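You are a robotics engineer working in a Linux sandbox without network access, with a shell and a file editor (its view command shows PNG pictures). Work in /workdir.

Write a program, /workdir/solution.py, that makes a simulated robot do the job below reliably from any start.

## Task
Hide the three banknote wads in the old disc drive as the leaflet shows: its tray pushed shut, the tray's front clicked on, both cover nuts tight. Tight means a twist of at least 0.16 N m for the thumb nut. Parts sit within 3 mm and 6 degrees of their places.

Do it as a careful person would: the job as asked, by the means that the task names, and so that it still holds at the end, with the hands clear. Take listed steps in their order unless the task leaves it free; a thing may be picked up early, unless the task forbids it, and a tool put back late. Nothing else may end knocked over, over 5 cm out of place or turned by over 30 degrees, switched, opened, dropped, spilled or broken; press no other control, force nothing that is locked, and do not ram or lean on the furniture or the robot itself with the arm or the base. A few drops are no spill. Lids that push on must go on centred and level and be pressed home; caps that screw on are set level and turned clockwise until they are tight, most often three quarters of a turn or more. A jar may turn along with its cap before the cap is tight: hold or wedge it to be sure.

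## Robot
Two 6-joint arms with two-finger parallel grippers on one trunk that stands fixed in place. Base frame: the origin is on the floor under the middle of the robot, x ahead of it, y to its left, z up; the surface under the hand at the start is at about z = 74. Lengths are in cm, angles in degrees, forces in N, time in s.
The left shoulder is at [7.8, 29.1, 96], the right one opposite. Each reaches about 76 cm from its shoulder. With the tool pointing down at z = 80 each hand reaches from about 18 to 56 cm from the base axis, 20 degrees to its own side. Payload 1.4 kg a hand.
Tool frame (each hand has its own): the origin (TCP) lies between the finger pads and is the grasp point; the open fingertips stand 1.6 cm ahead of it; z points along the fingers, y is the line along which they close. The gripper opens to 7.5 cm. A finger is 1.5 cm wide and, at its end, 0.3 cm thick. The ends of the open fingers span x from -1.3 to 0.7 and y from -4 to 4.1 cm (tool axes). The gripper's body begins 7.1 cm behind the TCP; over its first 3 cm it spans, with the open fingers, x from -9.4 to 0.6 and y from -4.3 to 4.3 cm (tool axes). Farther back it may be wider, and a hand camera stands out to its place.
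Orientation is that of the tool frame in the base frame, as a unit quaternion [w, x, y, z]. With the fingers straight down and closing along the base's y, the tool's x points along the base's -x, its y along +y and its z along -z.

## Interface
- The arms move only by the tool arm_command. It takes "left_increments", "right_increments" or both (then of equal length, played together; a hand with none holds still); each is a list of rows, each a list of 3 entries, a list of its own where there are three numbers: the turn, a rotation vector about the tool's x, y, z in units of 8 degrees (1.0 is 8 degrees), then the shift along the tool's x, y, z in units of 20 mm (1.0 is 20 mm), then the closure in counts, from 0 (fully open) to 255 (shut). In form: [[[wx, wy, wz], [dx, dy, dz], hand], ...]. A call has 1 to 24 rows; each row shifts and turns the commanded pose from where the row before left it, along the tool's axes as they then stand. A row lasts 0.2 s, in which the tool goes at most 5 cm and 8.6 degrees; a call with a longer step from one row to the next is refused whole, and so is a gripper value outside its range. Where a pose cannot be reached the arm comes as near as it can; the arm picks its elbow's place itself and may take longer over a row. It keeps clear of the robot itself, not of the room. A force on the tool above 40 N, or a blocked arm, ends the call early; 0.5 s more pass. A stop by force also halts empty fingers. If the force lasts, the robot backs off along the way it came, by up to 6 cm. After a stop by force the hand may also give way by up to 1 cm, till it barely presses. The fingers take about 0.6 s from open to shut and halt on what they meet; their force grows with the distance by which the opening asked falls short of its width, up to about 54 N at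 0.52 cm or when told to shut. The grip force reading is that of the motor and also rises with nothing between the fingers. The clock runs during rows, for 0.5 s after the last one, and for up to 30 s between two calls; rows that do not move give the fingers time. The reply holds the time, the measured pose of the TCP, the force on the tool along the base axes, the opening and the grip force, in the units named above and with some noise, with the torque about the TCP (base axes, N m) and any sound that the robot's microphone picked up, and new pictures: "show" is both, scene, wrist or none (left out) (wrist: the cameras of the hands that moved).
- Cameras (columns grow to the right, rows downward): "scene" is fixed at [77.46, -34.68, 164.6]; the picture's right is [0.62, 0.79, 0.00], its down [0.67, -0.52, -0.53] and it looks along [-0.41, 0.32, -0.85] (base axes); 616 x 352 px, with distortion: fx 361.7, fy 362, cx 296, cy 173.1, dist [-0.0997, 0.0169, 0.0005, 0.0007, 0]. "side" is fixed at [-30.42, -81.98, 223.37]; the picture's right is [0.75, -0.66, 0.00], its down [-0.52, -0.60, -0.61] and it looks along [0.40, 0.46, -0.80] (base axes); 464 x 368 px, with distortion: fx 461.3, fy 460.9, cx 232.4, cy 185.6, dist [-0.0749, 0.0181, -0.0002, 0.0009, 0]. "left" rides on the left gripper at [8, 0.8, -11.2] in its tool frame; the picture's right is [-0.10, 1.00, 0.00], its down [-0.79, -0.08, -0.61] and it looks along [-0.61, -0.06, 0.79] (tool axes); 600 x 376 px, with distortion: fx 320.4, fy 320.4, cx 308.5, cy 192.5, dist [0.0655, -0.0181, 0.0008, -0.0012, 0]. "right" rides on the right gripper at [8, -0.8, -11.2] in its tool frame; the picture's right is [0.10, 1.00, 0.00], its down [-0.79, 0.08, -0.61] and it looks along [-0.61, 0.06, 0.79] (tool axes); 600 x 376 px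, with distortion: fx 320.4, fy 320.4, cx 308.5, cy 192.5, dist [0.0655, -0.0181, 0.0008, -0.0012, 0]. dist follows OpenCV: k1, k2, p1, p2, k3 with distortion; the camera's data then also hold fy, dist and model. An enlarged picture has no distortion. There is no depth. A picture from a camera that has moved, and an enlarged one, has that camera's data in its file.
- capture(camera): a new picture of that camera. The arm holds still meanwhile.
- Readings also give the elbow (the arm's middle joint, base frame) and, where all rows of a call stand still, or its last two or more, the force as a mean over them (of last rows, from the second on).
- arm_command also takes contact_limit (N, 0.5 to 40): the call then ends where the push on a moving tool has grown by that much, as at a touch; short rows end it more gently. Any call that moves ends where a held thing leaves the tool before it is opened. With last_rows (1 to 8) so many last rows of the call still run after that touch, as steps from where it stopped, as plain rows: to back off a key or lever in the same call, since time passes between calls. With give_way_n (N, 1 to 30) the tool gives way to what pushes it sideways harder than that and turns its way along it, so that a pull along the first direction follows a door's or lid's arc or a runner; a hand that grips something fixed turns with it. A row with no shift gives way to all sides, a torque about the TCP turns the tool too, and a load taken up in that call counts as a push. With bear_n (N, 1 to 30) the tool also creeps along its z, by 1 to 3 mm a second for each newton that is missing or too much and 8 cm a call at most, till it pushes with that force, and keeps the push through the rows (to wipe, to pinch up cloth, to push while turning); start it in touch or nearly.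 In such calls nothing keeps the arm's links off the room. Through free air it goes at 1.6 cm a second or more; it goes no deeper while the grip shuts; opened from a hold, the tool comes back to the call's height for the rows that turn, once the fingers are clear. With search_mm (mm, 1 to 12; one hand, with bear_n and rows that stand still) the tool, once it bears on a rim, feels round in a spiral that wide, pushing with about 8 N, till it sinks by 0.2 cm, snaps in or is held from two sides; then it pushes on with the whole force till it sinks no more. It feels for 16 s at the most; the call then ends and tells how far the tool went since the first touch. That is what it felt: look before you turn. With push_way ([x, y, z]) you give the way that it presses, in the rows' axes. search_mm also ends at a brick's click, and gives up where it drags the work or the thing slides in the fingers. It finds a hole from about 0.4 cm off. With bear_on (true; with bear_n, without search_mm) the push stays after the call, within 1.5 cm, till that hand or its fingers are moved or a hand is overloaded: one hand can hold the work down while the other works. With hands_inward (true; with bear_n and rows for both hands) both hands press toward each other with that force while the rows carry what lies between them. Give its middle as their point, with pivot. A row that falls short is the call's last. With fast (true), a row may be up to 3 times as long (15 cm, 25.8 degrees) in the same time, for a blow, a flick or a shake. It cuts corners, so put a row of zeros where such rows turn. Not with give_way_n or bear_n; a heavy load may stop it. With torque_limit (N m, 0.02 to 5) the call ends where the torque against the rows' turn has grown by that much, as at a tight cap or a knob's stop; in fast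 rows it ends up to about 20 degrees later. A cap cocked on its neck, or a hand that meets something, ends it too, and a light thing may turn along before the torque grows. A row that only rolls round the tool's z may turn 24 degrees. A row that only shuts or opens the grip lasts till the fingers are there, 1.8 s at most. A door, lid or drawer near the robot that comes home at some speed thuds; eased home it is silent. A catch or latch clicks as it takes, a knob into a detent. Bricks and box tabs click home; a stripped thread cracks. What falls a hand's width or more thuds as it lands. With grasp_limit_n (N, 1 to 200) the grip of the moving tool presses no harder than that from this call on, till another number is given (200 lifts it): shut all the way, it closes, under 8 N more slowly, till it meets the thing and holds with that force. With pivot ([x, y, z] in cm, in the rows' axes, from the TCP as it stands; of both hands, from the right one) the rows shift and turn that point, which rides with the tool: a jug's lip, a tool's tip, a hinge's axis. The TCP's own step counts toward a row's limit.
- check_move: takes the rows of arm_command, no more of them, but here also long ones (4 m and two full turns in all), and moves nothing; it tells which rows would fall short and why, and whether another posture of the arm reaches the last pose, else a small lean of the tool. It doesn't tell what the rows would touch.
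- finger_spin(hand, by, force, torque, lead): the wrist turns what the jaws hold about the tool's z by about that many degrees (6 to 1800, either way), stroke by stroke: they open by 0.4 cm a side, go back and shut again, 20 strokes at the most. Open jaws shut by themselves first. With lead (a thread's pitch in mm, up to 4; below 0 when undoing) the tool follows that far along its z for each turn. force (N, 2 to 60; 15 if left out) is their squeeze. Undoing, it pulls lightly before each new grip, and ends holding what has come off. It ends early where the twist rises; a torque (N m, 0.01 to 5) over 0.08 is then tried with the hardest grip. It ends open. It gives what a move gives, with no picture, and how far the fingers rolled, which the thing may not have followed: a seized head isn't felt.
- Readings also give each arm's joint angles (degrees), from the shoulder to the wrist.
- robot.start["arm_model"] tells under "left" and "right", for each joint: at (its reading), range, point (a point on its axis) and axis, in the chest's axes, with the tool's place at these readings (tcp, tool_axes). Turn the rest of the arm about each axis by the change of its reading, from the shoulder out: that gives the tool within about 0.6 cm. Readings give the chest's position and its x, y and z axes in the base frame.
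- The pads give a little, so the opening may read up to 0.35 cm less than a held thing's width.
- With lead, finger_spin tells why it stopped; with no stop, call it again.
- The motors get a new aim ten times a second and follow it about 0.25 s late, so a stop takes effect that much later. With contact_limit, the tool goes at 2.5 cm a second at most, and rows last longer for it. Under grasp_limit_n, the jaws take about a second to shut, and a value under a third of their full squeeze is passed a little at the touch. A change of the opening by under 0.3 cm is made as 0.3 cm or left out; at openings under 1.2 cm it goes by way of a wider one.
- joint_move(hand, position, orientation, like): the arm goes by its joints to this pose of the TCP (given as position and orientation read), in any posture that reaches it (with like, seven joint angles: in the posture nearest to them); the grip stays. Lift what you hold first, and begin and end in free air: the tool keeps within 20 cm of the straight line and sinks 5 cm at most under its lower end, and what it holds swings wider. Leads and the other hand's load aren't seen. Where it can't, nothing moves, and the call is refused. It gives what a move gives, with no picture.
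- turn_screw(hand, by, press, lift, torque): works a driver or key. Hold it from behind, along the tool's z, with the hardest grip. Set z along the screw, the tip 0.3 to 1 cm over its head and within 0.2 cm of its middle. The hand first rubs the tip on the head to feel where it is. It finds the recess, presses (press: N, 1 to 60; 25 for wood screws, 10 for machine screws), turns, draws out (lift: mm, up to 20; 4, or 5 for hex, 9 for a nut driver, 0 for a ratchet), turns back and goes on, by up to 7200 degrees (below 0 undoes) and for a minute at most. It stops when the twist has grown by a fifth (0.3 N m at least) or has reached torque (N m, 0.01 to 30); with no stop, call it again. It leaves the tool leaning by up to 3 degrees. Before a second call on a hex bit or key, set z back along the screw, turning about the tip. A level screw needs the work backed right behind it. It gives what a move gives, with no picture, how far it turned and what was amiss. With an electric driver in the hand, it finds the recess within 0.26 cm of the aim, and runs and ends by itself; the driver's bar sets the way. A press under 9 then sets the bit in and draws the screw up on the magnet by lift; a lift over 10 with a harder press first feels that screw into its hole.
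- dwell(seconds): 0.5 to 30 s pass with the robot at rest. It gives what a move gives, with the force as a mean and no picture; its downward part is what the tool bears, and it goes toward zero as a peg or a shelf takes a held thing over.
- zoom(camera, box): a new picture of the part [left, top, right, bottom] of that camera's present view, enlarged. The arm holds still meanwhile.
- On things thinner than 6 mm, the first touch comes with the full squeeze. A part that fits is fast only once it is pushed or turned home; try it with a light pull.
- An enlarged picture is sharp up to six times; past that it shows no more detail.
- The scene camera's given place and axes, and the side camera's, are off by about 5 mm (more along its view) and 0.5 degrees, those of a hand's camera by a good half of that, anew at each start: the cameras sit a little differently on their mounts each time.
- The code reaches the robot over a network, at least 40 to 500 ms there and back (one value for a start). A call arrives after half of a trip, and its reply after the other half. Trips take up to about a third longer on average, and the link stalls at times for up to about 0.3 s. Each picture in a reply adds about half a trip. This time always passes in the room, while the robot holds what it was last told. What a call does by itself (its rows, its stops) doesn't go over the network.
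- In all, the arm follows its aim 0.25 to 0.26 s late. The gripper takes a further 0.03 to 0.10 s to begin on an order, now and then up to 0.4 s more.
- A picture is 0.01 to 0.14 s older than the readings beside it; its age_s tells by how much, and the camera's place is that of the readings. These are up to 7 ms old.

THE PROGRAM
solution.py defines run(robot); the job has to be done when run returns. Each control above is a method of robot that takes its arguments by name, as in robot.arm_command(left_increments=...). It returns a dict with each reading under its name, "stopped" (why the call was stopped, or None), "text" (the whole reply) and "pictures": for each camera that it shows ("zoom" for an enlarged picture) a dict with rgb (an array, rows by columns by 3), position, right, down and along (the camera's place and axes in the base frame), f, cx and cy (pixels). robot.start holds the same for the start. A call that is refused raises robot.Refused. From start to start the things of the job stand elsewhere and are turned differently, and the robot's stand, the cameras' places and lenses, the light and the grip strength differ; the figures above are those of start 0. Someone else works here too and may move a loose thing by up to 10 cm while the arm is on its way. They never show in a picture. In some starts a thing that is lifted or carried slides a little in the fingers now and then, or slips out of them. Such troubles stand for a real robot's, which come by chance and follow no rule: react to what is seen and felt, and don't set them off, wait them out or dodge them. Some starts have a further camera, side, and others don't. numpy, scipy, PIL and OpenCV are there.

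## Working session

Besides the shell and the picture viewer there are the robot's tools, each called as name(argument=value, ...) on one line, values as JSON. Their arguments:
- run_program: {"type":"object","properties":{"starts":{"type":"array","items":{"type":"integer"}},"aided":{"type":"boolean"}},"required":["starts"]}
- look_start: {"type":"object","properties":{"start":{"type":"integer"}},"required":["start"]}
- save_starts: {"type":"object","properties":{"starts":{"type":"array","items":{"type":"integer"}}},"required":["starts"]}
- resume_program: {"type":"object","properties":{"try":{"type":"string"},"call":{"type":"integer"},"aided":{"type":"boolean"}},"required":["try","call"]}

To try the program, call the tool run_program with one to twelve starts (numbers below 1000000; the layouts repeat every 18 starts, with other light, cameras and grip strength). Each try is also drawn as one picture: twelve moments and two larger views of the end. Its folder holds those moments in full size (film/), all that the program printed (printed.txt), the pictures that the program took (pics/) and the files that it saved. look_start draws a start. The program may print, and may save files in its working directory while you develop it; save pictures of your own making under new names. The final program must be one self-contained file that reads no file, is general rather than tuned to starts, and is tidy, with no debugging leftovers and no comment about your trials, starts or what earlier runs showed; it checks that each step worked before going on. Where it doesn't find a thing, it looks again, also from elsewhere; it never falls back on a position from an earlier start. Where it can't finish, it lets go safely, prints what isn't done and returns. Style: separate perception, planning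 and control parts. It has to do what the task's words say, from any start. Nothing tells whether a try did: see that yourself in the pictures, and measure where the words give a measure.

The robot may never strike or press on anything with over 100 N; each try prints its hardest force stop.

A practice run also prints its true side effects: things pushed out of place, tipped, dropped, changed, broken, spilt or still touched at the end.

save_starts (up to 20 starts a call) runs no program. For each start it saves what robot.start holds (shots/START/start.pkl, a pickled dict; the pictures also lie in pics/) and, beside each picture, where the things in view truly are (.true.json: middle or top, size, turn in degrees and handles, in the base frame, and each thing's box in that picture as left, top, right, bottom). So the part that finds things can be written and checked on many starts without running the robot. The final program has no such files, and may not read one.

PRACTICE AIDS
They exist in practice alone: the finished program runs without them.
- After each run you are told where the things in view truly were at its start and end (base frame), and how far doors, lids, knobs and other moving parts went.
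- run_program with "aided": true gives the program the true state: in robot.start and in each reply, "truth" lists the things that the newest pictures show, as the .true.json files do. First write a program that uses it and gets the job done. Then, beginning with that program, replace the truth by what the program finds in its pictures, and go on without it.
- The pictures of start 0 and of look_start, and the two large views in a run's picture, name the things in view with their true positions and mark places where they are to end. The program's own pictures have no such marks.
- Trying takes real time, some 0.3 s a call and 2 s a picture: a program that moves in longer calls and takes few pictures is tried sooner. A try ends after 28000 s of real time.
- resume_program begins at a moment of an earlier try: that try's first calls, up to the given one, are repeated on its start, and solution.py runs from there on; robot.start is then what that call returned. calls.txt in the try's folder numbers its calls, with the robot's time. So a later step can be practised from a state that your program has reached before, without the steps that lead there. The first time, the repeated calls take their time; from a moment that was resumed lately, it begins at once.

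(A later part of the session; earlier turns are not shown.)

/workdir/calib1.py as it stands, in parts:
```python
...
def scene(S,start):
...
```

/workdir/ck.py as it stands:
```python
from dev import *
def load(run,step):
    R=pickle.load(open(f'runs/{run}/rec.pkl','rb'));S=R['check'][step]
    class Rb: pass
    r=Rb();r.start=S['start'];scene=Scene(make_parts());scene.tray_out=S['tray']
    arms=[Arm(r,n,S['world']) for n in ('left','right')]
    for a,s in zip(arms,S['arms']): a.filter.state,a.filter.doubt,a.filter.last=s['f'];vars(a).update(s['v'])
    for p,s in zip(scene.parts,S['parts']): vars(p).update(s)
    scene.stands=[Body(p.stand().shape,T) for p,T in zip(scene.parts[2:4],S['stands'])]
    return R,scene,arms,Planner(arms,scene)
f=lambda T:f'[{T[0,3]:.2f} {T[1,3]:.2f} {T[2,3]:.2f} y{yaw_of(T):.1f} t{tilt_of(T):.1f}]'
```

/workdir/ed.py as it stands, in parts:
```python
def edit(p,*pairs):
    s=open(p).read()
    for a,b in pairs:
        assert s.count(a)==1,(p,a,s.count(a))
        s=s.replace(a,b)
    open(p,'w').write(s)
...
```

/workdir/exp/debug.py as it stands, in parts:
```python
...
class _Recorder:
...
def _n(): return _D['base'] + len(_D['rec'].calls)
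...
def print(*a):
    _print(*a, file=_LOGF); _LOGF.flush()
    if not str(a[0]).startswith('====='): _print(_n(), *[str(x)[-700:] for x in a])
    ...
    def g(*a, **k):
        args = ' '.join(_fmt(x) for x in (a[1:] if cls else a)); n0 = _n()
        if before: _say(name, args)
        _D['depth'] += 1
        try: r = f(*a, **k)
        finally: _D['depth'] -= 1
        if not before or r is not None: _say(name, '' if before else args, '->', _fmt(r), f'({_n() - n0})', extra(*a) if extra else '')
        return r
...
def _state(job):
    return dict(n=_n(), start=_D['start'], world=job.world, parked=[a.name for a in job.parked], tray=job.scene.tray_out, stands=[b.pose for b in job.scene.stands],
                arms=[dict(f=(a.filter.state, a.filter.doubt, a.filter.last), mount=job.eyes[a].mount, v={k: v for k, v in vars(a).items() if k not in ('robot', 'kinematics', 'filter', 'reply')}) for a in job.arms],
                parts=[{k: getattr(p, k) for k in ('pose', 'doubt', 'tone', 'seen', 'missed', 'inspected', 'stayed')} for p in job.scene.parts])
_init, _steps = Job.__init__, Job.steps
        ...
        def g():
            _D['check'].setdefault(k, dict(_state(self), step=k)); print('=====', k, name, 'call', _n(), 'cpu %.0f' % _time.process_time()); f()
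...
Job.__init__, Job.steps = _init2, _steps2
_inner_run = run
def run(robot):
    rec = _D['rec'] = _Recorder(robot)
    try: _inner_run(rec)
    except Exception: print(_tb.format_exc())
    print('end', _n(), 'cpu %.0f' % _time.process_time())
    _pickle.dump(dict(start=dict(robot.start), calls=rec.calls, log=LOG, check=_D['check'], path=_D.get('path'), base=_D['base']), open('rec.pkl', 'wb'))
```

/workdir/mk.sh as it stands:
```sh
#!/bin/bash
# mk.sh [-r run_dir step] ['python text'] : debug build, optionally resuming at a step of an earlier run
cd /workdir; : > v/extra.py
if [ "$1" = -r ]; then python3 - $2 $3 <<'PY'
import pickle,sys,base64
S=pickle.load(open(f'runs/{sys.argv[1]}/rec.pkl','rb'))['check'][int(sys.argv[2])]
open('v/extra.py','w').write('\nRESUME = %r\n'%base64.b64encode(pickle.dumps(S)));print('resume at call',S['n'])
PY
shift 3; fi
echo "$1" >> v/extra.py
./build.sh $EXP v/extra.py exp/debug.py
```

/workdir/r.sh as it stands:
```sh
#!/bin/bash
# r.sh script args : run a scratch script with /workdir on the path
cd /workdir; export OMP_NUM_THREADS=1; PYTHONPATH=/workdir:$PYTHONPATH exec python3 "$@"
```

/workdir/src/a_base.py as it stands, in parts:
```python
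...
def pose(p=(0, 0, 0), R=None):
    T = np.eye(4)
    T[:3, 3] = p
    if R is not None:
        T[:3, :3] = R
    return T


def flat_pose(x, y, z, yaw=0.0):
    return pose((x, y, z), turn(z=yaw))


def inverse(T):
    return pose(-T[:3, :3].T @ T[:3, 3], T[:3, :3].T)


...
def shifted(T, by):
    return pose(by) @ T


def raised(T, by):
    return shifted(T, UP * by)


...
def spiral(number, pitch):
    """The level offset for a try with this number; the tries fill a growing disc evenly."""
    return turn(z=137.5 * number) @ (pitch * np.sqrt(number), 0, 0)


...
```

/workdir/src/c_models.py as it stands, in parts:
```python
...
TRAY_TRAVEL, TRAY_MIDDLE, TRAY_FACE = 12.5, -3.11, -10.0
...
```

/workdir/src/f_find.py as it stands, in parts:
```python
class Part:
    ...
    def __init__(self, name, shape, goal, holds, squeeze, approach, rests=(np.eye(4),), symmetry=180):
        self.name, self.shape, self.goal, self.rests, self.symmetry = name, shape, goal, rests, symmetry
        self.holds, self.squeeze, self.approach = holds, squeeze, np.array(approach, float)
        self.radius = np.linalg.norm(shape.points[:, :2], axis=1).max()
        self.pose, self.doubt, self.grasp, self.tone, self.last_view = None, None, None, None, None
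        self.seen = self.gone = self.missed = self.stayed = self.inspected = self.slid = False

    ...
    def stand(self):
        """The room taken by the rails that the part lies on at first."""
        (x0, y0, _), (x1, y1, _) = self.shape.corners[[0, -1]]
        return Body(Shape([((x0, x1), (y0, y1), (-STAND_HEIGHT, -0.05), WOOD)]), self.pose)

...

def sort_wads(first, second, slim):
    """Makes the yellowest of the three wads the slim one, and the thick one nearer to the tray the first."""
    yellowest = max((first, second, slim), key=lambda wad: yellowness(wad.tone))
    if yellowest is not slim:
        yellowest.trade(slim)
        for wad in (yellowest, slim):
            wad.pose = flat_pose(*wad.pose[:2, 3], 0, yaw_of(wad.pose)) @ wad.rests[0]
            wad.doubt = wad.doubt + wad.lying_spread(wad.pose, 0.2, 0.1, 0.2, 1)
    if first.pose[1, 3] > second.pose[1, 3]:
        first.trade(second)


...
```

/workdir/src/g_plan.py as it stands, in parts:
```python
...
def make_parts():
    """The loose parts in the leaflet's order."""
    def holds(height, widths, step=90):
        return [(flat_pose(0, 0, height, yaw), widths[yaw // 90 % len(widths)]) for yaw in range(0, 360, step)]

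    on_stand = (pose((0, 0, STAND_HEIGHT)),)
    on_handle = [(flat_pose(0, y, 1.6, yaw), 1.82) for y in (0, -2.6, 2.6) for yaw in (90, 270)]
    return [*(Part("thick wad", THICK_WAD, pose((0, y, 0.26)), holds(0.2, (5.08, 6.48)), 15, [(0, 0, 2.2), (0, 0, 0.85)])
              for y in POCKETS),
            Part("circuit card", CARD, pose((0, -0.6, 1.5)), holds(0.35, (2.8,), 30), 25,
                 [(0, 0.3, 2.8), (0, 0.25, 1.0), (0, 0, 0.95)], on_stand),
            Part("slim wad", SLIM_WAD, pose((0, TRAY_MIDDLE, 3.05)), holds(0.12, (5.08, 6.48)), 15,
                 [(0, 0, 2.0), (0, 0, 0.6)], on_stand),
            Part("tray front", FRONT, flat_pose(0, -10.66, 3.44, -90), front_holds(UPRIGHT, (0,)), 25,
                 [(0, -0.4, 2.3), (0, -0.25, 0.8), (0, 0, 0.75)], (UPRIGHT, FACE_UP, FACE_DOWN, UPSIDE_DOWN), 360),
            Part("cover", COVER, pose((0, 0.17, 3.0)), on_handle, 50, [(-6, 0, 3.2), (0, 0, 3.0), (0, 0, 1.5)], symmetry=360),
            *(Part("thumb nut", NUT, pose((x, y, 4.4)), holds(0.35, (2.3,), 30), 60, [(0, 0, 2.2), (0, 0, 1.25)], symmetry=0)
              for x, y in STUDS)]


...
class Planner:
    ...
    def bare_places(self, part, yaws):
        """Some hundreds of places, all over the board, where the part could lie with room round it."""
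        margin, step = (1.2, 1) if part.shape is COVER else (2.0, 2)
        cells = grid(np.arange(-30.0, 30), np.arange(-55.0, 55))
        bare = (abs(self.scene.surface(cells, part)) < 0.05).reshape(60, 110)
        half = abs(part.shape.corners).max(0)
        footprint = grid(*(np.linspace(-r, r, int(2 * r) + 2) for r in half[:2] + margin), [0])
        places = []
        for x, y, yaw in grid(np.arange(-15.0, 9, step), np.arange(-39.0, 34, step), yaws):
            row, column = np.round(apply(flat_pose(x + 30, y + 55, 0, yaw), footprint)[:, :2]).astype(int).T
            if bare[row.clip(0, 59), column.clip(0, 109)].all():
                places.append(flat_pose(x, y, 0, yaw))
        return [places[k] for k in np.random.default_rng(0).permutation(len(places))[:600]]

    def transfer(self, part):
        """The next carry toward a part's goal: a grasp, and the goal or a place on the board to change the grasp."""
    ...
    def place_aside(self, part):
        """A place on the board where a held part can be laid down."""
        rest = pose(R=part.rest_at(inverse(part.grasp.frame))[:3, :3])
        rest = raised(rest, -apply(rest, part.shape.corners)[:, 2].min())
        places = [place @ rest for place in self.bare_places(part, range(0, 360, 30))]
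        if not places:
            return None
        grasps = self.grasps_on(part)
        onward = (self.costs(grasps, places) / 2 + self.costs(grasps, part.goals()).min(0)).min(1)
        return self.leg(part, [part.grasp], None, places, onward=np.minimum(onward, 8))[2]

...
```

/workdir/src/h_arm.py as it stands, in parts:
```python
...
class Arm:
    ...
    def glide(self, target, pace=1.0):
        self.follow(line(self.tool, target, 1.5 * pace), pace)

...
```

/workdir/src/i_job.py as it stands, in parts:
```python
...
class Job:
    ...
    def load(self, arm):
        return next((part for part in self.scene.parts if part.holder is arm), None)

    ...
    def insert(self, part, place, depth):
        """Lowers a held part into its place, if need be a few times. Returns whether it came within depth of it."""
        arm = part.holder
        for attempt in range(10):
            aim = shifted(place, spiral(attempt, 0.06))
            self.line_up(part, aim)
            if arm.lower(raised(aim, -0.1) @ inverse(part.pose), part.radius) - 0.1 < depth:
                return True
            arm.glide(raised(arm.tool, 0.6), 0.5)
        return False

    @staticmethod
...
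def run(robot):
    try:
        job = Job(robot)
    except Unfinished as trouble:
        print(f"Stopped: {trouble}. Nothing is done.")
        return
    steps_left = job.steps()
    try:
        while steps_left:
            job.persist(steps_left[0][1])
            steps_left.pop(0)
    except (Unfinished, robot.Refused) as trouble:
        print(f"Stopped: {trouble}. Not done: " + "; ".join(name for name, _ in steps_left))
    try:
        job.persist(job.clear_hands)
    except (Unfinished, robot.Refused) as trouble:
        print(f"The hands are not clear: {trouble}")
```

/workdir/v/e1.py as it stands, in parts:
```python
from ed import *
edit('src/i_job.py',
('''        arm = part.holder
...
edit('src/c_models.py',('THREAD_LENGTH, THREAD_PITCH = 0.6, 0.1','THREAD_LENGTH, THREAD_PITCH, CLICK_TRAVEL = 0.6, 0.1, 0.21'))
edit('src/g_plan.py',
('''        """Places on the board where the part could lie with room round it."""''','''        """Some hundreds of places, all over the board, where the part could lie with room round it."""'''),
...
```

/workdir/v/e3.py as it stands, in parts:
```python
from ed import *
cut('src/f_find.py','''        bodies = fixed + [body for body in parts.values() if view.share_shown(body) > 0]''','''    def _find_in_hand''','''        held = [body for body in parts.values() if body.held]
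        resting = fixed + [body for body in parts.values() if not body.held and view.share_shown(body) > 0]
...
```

View /workdir/v/a.png

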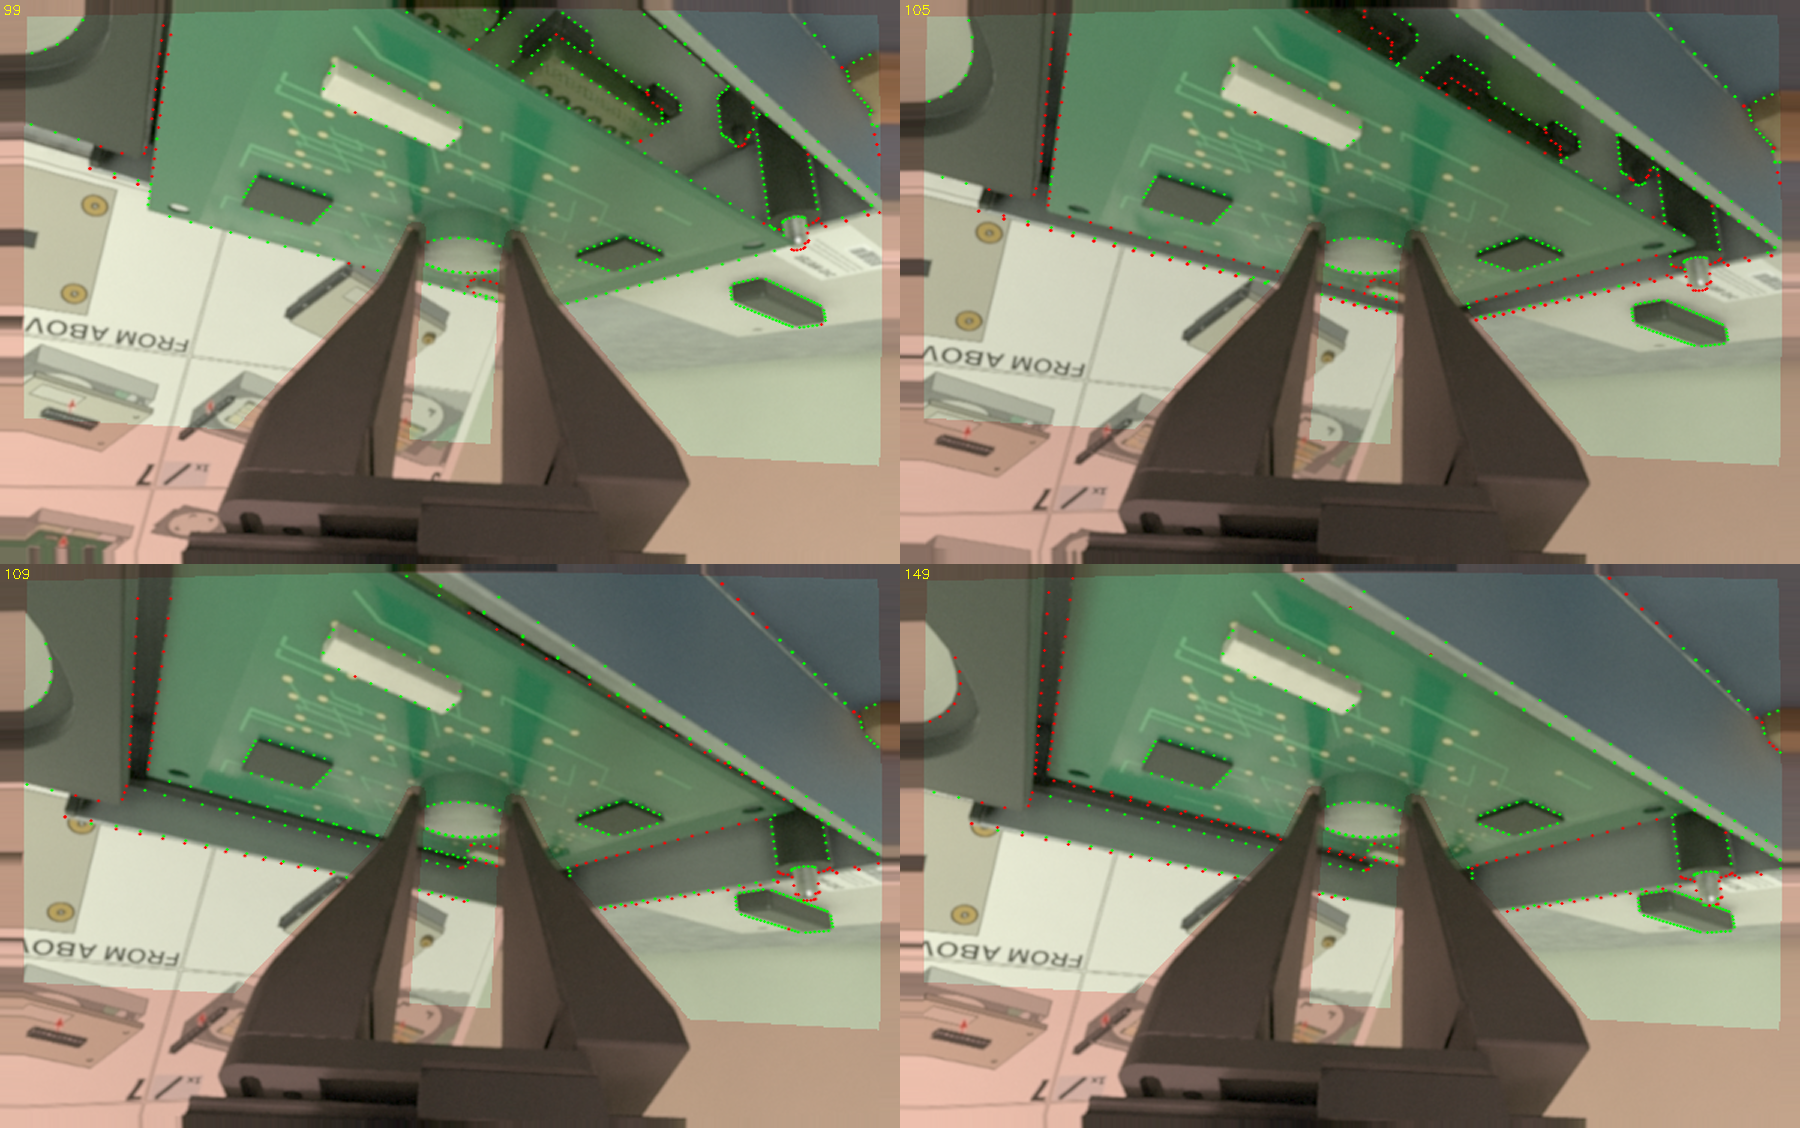

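```bash
cd /workdir && (SRC=/workdir/old/src_ctx14a ./r.sh t_bias.py v/bias_a.pkl 1 5 6 7 8 > v/b1.txt 2>&1 & ./r.sh t_bias.py v/bias_c.pkl 1 5 6 7 8 > v/b2.txt 2>&1; wait); cat v/b1.txt v/b2.txt
```

```text
1 34 median [0.043, -0.032, -0.065, 0.035, 0.737] sd [0.069, 0.111, 0.056, 0.14, 0.053] max [0.26, 0.38, 0.24, 0.43, 0.12]
5 31 median [0.042, 0.066, -0.089, -0.014, 0.731] sd [0.065, 0.079, 0.034, 0.129, 0.046] max [0.18, 0.22, 0.11, 0.29, 0.14]
6 30 median [0.048, -0.03, 0.249, 0.026, 0.782] sd [0.087, 0.058, 0.082, 0.114, 0.037] max [0.24, 0.15, 0.21, 0.31, 0.11]
7 27 median [-0.004, -0.049, -0.022, -0.019, 0.74] sd [0.083, 0.081, 0.076, 0.124, 0.07] max [0.17, 0.22, 0.25, 0.28, 0.14]
8 27 median [-0.008, -0.004, 0.769, 0.0, 0.704] sd [0.096, 0.061, 0.102, 0.0, 0.084] max [0.23, 0.15, 0.31, 0.0, 0.17]
1 34 median [0.051, -0.032, -0.117, 0.031, 0.73] sd [0.07, 0.112, 0.057, 0.13, 0.062] max [0.26, 0.38, 0.24, 0.4, 0.14]
5 31 median [0.043, 0.061, -0.125, -0.04, 0.76] sd [0.064, 0.079, 0.034, 0.131, 0.047] max [0.18, 0.22, 0.11, 0.3, 0.13]
6 30 median [0.049, -0.019, 0.199, -0.011, 0.788] sd [0.088, 0.059, 0.081, 0.131, 0.035] max [0.24, 0.16, 0.21, 0.37, 0.13]
7 27 median [-0.034, -0.052, -0.059, -0.03, 0.742] sd [0.083, 0.082, 0.069, 0.13, 0.063] max [0.17, 0.22, 0.19, 0.28, 0.14]
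8 27 median [0.018, -0.006, 0.758, 0.0, 0.721] sd [0.092, 0.058, 0.103, 0.0, 0.082] max [0.26, 0.15, 0.32, 0.0, 0.16]
```

```bash
cd /workdir && cat > v/e4.py <<'EOF'
from ed import *
edit('src/g_plan.py',
('pose((0, y, 0.26))','pose((0, y, 0.22))'),('pose((0, -0.6, 1.5))','pose((0, -0.6, 1.46))'),('pose((0, TRAY_MIDDLE, 3.05))','pose((0, TRAY_MIDDLE, 3.0))'),
('flat_pose(0, -10.66, 3.44, -90)','flat_pose(0, -10.66, 3.4, -90)'),('pose((0, 0.17, 3.0))','pose((0, 0.15, 2.96))'),('pose((x, y, 4.4))','pose((x, y, 4.38))'),
('''        """A place on the board where a held part can be laid down."""''','''        """A place on the board where a held part can be laid down, if need be the one it came from."""'''),
('''        places = [place @ rest for place in self.bare_places(part, range(0, 360, 30))]
        if not places:
            return None
''','''        places = [place @ rest for place in self.bare_places(part, range(0, 360, 30))] or [part.origin]
'''))
edit('src/f_find.py',
('''        self.pose, self.doubt, self.grasp, self.tone, self.last_view = None, None, None, None, None
''','''        self.pose = self.origin = self.doubt = self.grasp = self.tone = self.last_view = None
'''),
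('WOOD)]), self.pose)','WOOD)]), self.origin)'))
edit('src/i_job.py',
('''        sort_wads(first, second, slim)
''','''        sort_wads(first, second, slim)
        for part in self.scene.parts:
            part.origin = part.pose
'''),
('''            aim = shifted(place, spiral(attempt, 0.06))''','''            aim = shifted(place, spiral(attempt, 0.06 + 0.007 * attempt))'''),
('''            arm.glide(raised(arm.tool, 0.6), 0.5)
        return False''','''            arm.glide(raised(arm.tool, 0.6), 0.5)
        arm.barred.append(arm.joints)
        return False'''),
('''    try:
        job = Job(robot)
    except Unfinished as trouble:''','''    try:
        job = Job(robot)
    except (Unfinished, robot.Refused) as trouble:'''),
('''    except (Unfinished, robot.Refused) as trouble:
        print(f"Stopped: {trouble}. Not done''','''    except Exception as trouble:
        print(f"Stopped: {trouble}. Not done'''),
('''    except (Unfinished, robot.Refused) as trouble:
        print(f"The hands''','''    except Exception as trouble:
        print(f"The hands'''))
edit('exp/debug.py',("('pose', 'doubt', 'tone', 'seen'","('pose', 'origin', 'doubt', 'tone', 'seen'"),
("_inner_run = run\n","""_persist = Job.persist
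def _persist2(self, step):
    try: return _persist(self, step)
    except Unfinished: raise
    except Exception: print(_tb.format_exc()); raise
Job.persist = _persist2
_inner_run = run
"""),
("print('end', _n(), 'cpu %.0f' % _time.process_time())","print('end', _n(), 'cpu %.0f' % _time.process_time(), 'MB', __import__('resource').getrusage(0).ru_maxrss // 1024)"))
EOF
./r.sh v/e4.py && cat > v/t5.py <<'EOF'
from ck import *
import resource
for run,step,pi in (('040_start94',3,2),('040_start94',8,6),('040_start93',1,0),('040_start96',8,6),('040_start96',7,5)):
    try: R,scene,arms,pl=load(run,step)
    except KeyError: continue
    p=scene.parts[pi];p.origin=p.pose;t=time.time();g,place,final=pl.transfer(p);t1=time.time()
    p.grasp=g;p.pose=inverse(g.tool);a=pl.place_aside(p);print(run,p.name,final,f(a),'%.1f %.1f s'%(t1-t,time.time()-t1),resource.getrusage(0).ru_maxrss//1024)
EOF
./r.sh v/t5.py; cat t_dropstat.py; ./r.sh t_dropstat.py | tail -50; ./mk.sh
```

```text
040_start94 circuit card True [4.01 -33.53 0.68 y-0.0 t0.0] 0.1 0.3 s 140
040_start93 thick wad True [-13.00 21.00 0.00 y-90.0 t0.0] 0.0 0.4 s 195
040_start96 thumb nut True [-11.00 19.00 0.00 y150.0 t0.0] 0.3 9.6 s 445
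040_start96 cover True [-7.00 26.00 0.00 y90.0 t0.0] 0.1 2.7 s 445
import re,glob,sys
for f in sorted(glob.glob('runs/*/log.txt')):
    if f.split('/')[1]<(sys.argv[1] if sys.argv[1:] else '028'): continue
    L=open(f).read().split('\n')
    for i,l in enumerate(L):
        if l.startswith('Starting over') and ('left the tool' in l or 'has left' in l):
            prev=[x for x in L[max(0,i-6):i] if re.match(r'\s*\d+\s+(line_up|set_down|pick|turn_over|insert|try_thread|run_down|look|settle|lower)',x)]
            res=None;n=0
            for x in L[i:i+90]:
                m=re.search(r'find \(View.*?\) (.*?) Scene.*-> (True|False).*?\(\'(.*?)\'',x)
                if m:
                    n+=1;name=m.group(1)
                    if m.group(2)=='True': res=m.group(3);break
            print(f.split('/')[1],L[i-1].split()[0],name if n else '?',res,'views',n,'|',' '.join(prev[-1].split()[1:3]) if prev else '')
028_start10 581 ? None views 0 | set_down cover
029_start1 62 thick wad [-12.40 30.58 -0.01 y-1.1 t0.0] views 1 | settle [-12.70
031_start39 548 thumb nut [-12.90 -19.97 -0.00 y-0.0 t0.0] views 1 | line_up thumb
031_start41 107 thick wad [0.06 2.63 0.26 y0.2 t0.0] views 3 | line_up thick
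031_start41 324 tray front [-14.37 -0.03 0.76 y176.6 t0.0] views 1 | set_down tray
032_start43 237 slim wad [-3.59 -24.75 0.15 y3.2 t0.0] views 1 | line_up slim
032_start43 620 thumb nut [-5.99 -17.29 -0.27 y-0.1 t3.9] views 1 | line_up thumb
033_start61 24 thick wad [-13.30 15.40 0.01 y0.3 t0.0] views 1 | line_up thick
033_start62 18 thick wad [-9.90 18.88 0.01 y-4.9 t0.0] views 2 | line_up thick
033_start63 93 circuit card [3.65 -33.50 0.74 y1.6 t0.0] views 1 | line_up circuit
033_start63 1021 thumb nut [-14.93 1.12 -0.00 y-0.0 t0.0] views 1 | look right
033_start65 121 circuit card [4.06 -33.56 0.72 y-1.3 t0.1] views 1 | settle [4.00
033_start65 139 circuit card [4.15 -33.58 0.71 y-2.2 t0.0] views 1 | settle [4.08
033_start65 475 thumb nut [-14.01 -13.37 -0.00 y0.0 t0.0] views 1 | settle [-14.07
033_start69 115 circuit card [5.14 -26.79 2.55 y-175.1 t19.2] views 2 | line_up circuit
036_start77 388 tray front [-6.69 -20.99 0.76 y0.1 t0.0] views 1 | settle [-6.92
036_start79 244 tray front [-15.24 -1.43 0.85 y-77.7 t86.2] views 9 | settle [-10.86
036_start79 379 tray front [-14.69 -3.00 0.76 y0.6 t0.0] views 1 | line_up tray
036_start79 770 thumb nut [-14.01 -13.34 -0.00 y-0.0 t0.0] views 1 | line_up thumb
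036_start82 19 thick wad None views 9 | line_up thick
036_start89 439 cover [-10.33 20.35 0.01 y0.4 t0.1] views 1 | line_up cover
036_start89 728 thumb nut [-15.45 -18.61 -0.00 y-0.0 t0.0] views 1 | settle [-15.56
038_start82 259 slim wad [-2.88 -22.82 -0.00 y0.2 t0.4] views 1 | line_up slim
038_start82 856 thumb nut [-13.73 -19.65 -0.00 y-0.0 t0.0] views 1 | settle [-14.03
038_start86 324 tray front [-11.41 3.66 0.61 y-14.0 t90.0] views 1 | pick ->
038_start86 635 thumb nut [-15.06 -8.70 -0.00 y0.0 t0.0] views 1 | line_up thumb
040_start91 264 tray front [-15.17 -0.98 0.61 y45.2 t90.0] views 9 | pick ->
040_start95 394 tray front [-2.70 -16.39 2.31 y146.8 t90.5] views 1 | line_up tray
040_start96 230 slim wad [-11.10 -32.89 0.81 y0.2 t0.0] views 1 | settle [-11.27
040_start96 353 tray front [-16.05 -5.19 0.62 y0.1 t90.0] views 1 | set_down tray
040_start96 724 thumb nut [-14.08 -19.36 -0.00 y-0.0 t0.0] views 1 | line_up thumb
040_start97 69 thick wad [-12.21 30.47 -0.01 y4.7 t0.0] views 1 | line_up thick
040_start99 261 slim wad [-4.51 -26.08 0.12 y0.1 t0.0] views 1 | line_up slim
2379 solution.py
```

```bash
cd /workdir && sed -i 's/permutation(len(places))\[:600\]/permutation(len(places))[:300]/' src/g_plan.py && ./mk.sh
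```

```text
2379 solution.py
```

run_program(starts=[93,94,95,97,100])

```text
start 93: the program ran to its end; ended at 1828 s after 1056 calls; force stops 1, the hardest at 56 N; side effects: drive case tipped; picture: runs/041_start93/film.png
truly, at the start (base frame, cm): green banknote wad middle [36.4, 35.1, 75.3], turned -104.0 degrees; green banknote wad middle [37.0, 24.3, 75.3], turned 171.0 degrees; dummy circuit card middle [52.3, -30.5, 76.1], turned -90.0 degrees; slim banknote wad middle [37.3, -30.0, 75.8], turned -90.0 degrees; drive cover middle [50.3, 28.1, 76.1], turned -90.0 degrees; tray front middle [34.1, 3.0, 75.6], turned -180.0 degrees; thumb nut middle [34.3, -10.5, 75.5], turned -90.0 degrees; thumb nut middle [35.0, -17.3, 75.5], turned 96.0 degrees; old drive tray middle [48.3, -12.8, 78.0], slid to 12.5 (shut 0.0, open 12.5); blue parts board middle [44.8, 0.0, 74.8], turned -90.0 degrees; old disc drive middle [48.3, 3.0, 77.3], turned -90.0 degrees
truly, at the end (base frame, cm): drive cover middle [28.0, 26.8, 82.4], turned 143.0 degrees; tray front middle [57.5, 50.0, 74.8], turned 87.0 degrees; thumb nut middle [36.4, 22.5, 78.7], turned 151.0 degrees; thumb nut middle [34.4, 22.4, 88.9], turned 170.0 degrees; old disc drive middle [26.9, 25.4, 82.0], turned 143.0 degrees
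truly, parts that move: old drive tray slides from 0 (shut) to 125 (open) mm: 125 at the start, -0 to 125 on the way, 0.2 at the end
320 snap
452 Starting over: the arm fell short
736 Starting over: the thumb nut has slid in the fingers
773 Starting over: the arm fell short
966 Starting over: the drive is not seen where it should be
975 Starting over: the arm fell short
978 Starting over: stopped in row 6 (left hand): the force on the tool passed its limit at 56 N (the readings are from after the stop); the commanded pose is now the measured one
981 Starting over: the drive is not seen where it should be
990 pop
991 Starting over: the drive is not seen where it should be
1000 Starting over: stopped in row 16 (left hand): the held thing left the tool; the commanded pose is now the measured one
1005 Starting over: the drive is not seen where it should be
1015 Starting over: the drive is not seen where it should be
1025 Starting over: the drive is not seen where it should be
1035 Starting over: the drive is not seen where it should be
1045 Starting over: the drive is not seen where it should be
1055 Starting over: the drive is not seen where it should be
1055 Stopped: it went wrong again and again. Not done: second nut tight
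1056 end 1056 cpu 297 MB 410

start 94: the program ran to its end; ended at 1372 s after 888 calls; force stops 0; side effects: none; picture: runs/041_start94/film.png
truly, at the start (base frame, cm): green banknote wad middle [40.6, 38.5, 75.3], turned -90.0 degrees; green banknote wad middle [40.0, 31.1, 75.3], turned 83.0 degrees; dummy circuit card middle [57.3, -25.5, 76.1], turned -90.0 degrees; slim banknote wad middle [42.3, -25.0, 75.8], turned -90.0 degrees; drive cover middle [55.3, 33.2, 76.1], turned -90.0 degrees; tray front middle [39.1, 8.0, 75.6], turned -180.0 degrees; thumb nut middle [38.3, -4.0, 75.5], turned 31.0 degrees; thumb nut middle [37.6, -10.7, 75.5], turned -13.0 degrees; old drive tray middle [53.3, -7.8, 78.0], slid to 12.5 (shut 0.0, open 12.5); blue parts board middle [49.8, 5.0, 74.8], turned -90.0 degrees; old disc drive middle [53.3, 8.0, 77.3], turned -90.0 degrees
truly, at the end (base frame, cm): green banknote wad middle [53.4, 10.6, 75.6], turned -90.0 degrees; dummy circuit card middle [53.4, 7.5, 76.9], turned -90.0 degrees; slim banknote wad middle [53.3, 4.9, 78.1], turned -90.0 degrees; drive cover middle [53.4, 8.3, 79.1], turned -90.0 degrees; tray front middle [53.3, -2.6, 78.3], turned -90.0 degrees; thumb nut middle [48.2, 16.8, 79.9], turned 9.0 degrees; thumb nut middle [58.6, 16.7, 79.9], turned 57.0 degrees
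truly, parts that move: old drive tray slides from 0 (shut) to 125 (open) mm: 125 at the start, -0 to 125 on the way, 0 at the end
394 snap
888 end 888 cpu 139 MB 294

start 95: the program ran to its end; ended at 2051 s after 1216 calls; force stops 0; side effects: none; picture: runs/041_start95/film.png
truly, at the start (base frame, cm): green banknote wad middle [40.3, 25.4, 75.3], turned -81.0 degrees; green banknote wad middle [41.5, 12.6, 75.3], turned 144.0 degrees; dummy circuit card middle [57.3, -40.5, 76.1], turned -90.0 degrees; slim banknote wad middle [42.3, -40.0, 75.8], turned -90.0 degrees; drive cover middle [55.3, 18.1, 76.1], turned -90.0 degrees; tray front middle [39.2, -7.0, 75.6], turned 180.0 degrees; thumb nut middle [41.0, -22.5, 75.5], turned 96.0 degrees; thumb nut middle [39.3, -26.5, 75.5], turned -90.0 degrees; old drive tray middle [53.3, -22.8, 78.0], slid to 12.5 (shut 0.0, open 12.5); blue parts board middle [49.8, -10.0, 74.8], turned -90.0 degrees; old disc drive middle [53.3, -7.0, 77.3], turned -90.0 degrees
truly, at the end (base frame, cm): green banknote wad middle [53.3, -4.4, 75.6], turned -90.0 degrees; green banknote wad middle [53.3, -11.3, 75.6], turned -89.0 degrees; dummy circuit card middle [53.3, -7.6, 76.9], turned -90.0 degrees; slim banknote wad middle [53.3, -10.1, 78.1], turned -90.0 degrees; drive cover middle [53.3, -6.8, 79.1], turned -90.0 degrees; tray front middle [53.3, -17.7, 78.3], turned -90.0 degrees; thumb nut middle [48.1, 1.7, 79.9], turned 42.0 degrees; thumb nut middle [58.5, 1.8, 79.9], turned -44.0 degrees
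truly, parts that move: old drive tray slides from 0 (shut) to 125 (open) mm: 125 at the start, -0 to 125 on the way, 0 at the end
244 Starting over: stopped in row 6 (right hand): the held thing left the tool; the commanded pose is now the measured one
437 snap
617 Starting over: the arm fell short
1216 end 1216 cpu 147 MB 353

start 97: the program ran to its end; ended at 1346 s after 836 calls; force stops 0; side effects: none; picture: runs/041_start97/film.png
truly, at the start (base frame, cm): green banknote wad middle [30.6, 28.5, 75.3], turned -90.0 degrees; green banknote wad middle [30.6, 19.5, 75.3], turned -90.0 degrees; dummy circuit card middle [47.3, -35.5, 76.1], turned -90.0 degrees; slim banknote wad middle [32.3, -35.0, 75.8], turned -90.0 degrees; drive cover middle [45.3, 23.1, 76.1], turned -90.0 degrees; tray front middle [27.5, -3.4, 75.4], turned -86.0 degrees; thumb nut middle [29.3, -15.5, 75.5], turned -90.0 degrees; thumb nut middle [29.3, -21.5, 75.5], turned -90.0 degrees; old drive tray middle [43.3, -17.8, 78.0], slid to 12.5 (shut 0.0, open 12.5); blue parts board middle [39.8, -5.0, 74.8], turned -90.0 degrees; old disc drive middle [43.3, -2.0, 77.3], turned -90.0 degrees; disc drive leaflet middle [69.1, -12.2, 87.3], turned -96.0 degrees
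truly, at the end (base frame, cm): green banknote wad middle [43.3, 0.7, 75.6], turned -90.0 degrees; green banknote wad middle [43.3, -6.3, 75.6], turned -90.0 degrees; dummy circuit card middle [43.3, -2.5, 76.9], turned -90.0 degrees; slim banknote wad middle [43.2, -5.0, 78.1], turned -90.0 degrees; drive cover middle [43.3, -1.7, 79.1], turned -90.0 degrees; tray front middle [43.3, -12.6, 78.3], turned -90.0 degrees; thumb nut middle [38.1, 6.8, 79.9], turned 5.0 degrees; thumb nut middle [48.5, 6.8, 79.9], turned -35.0 degrees
truly, parts that move: old drive tray slides from 0 (shut) to 125 (open) mm: 125 at the start, -0 to 125 on the way, 0 at the end
276 Starting over: the tray front has slid in the fingers
345 snap
639 Starting over: the thumb nut has slid in the fingers
836 end 836 cpu 132 MB 369

start 100: the program ran to its end; ended at 1794 s after 1249 calls; force stops 0; side effects: none; picture: runs/041_start100/film.png
truly, at the start (base frame, cm): green banknote wad middle [41.3, 22.7, 75.3], turned 77.0 degrees; green banknote wad middle [40.6, 14.5, 75.3], turned -90.0 degrees; dummy circuit card middle [57.3, -40.5, 76.1], turned -90.0 degrees; slim banknote wad middle [42.3, -40.0, 75.8], turned -90.0 degrees; drive cover middle [55.3, 18.1, 76.1], turned -90.0 degrees; tray front middle [40.6, -8.1, 75.4], turned -25.0 degrees; thumb nut middle [40.5, -22.0, 75.5], turned 178.0 degrees; thumb nut middle [39.3, -26.5, 75.5], turned -90.0 degrees; old drive tray middle [53.3, -22.8, 78.0], slid to 12.5 (shut 0.0, open 12.5); blue parts board middle [49.8, -10.0, 74.8], turned -90.0 degrees; old disc drive middle [53.3, -7.0, 77.3], turned -90.0 degrees
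truly, at the end (base frame, cm): green banknote wad middle [53.5, -4.3, 75.6], turned -91.0 degrees; green banknote wad middle [53.4, -11.3, 75.6], turned -91.0 degrees; dummy circuit card middle [53.4, -7.5, 76.9], turned -91.0 degrees; slim banknote wad middle [53.4, -10.0, 78.1], turned -91.0 degrees; drive cover middle [53.4, -6.7, 79.1], turned -90.0 degrees; tray front middle [53.4, -17.6, 78.3], turned -90.0 degrees; thumb nut middle [48.3, 1.8, 79.9], turned 77.0 degrees; thumb nut middle [58.7, 1.8, 79.9], turned -97.0 degrees
truly, parts that move: old drive tray slides from 0 (shut) to 125 (open) mm: 125 at the start, -0 to 125 on the way, 0 at the end
543 snap
666 Starting over: the thumb nut has slid in the fingers
1249 end 1249 cpu 141 MB 371
```

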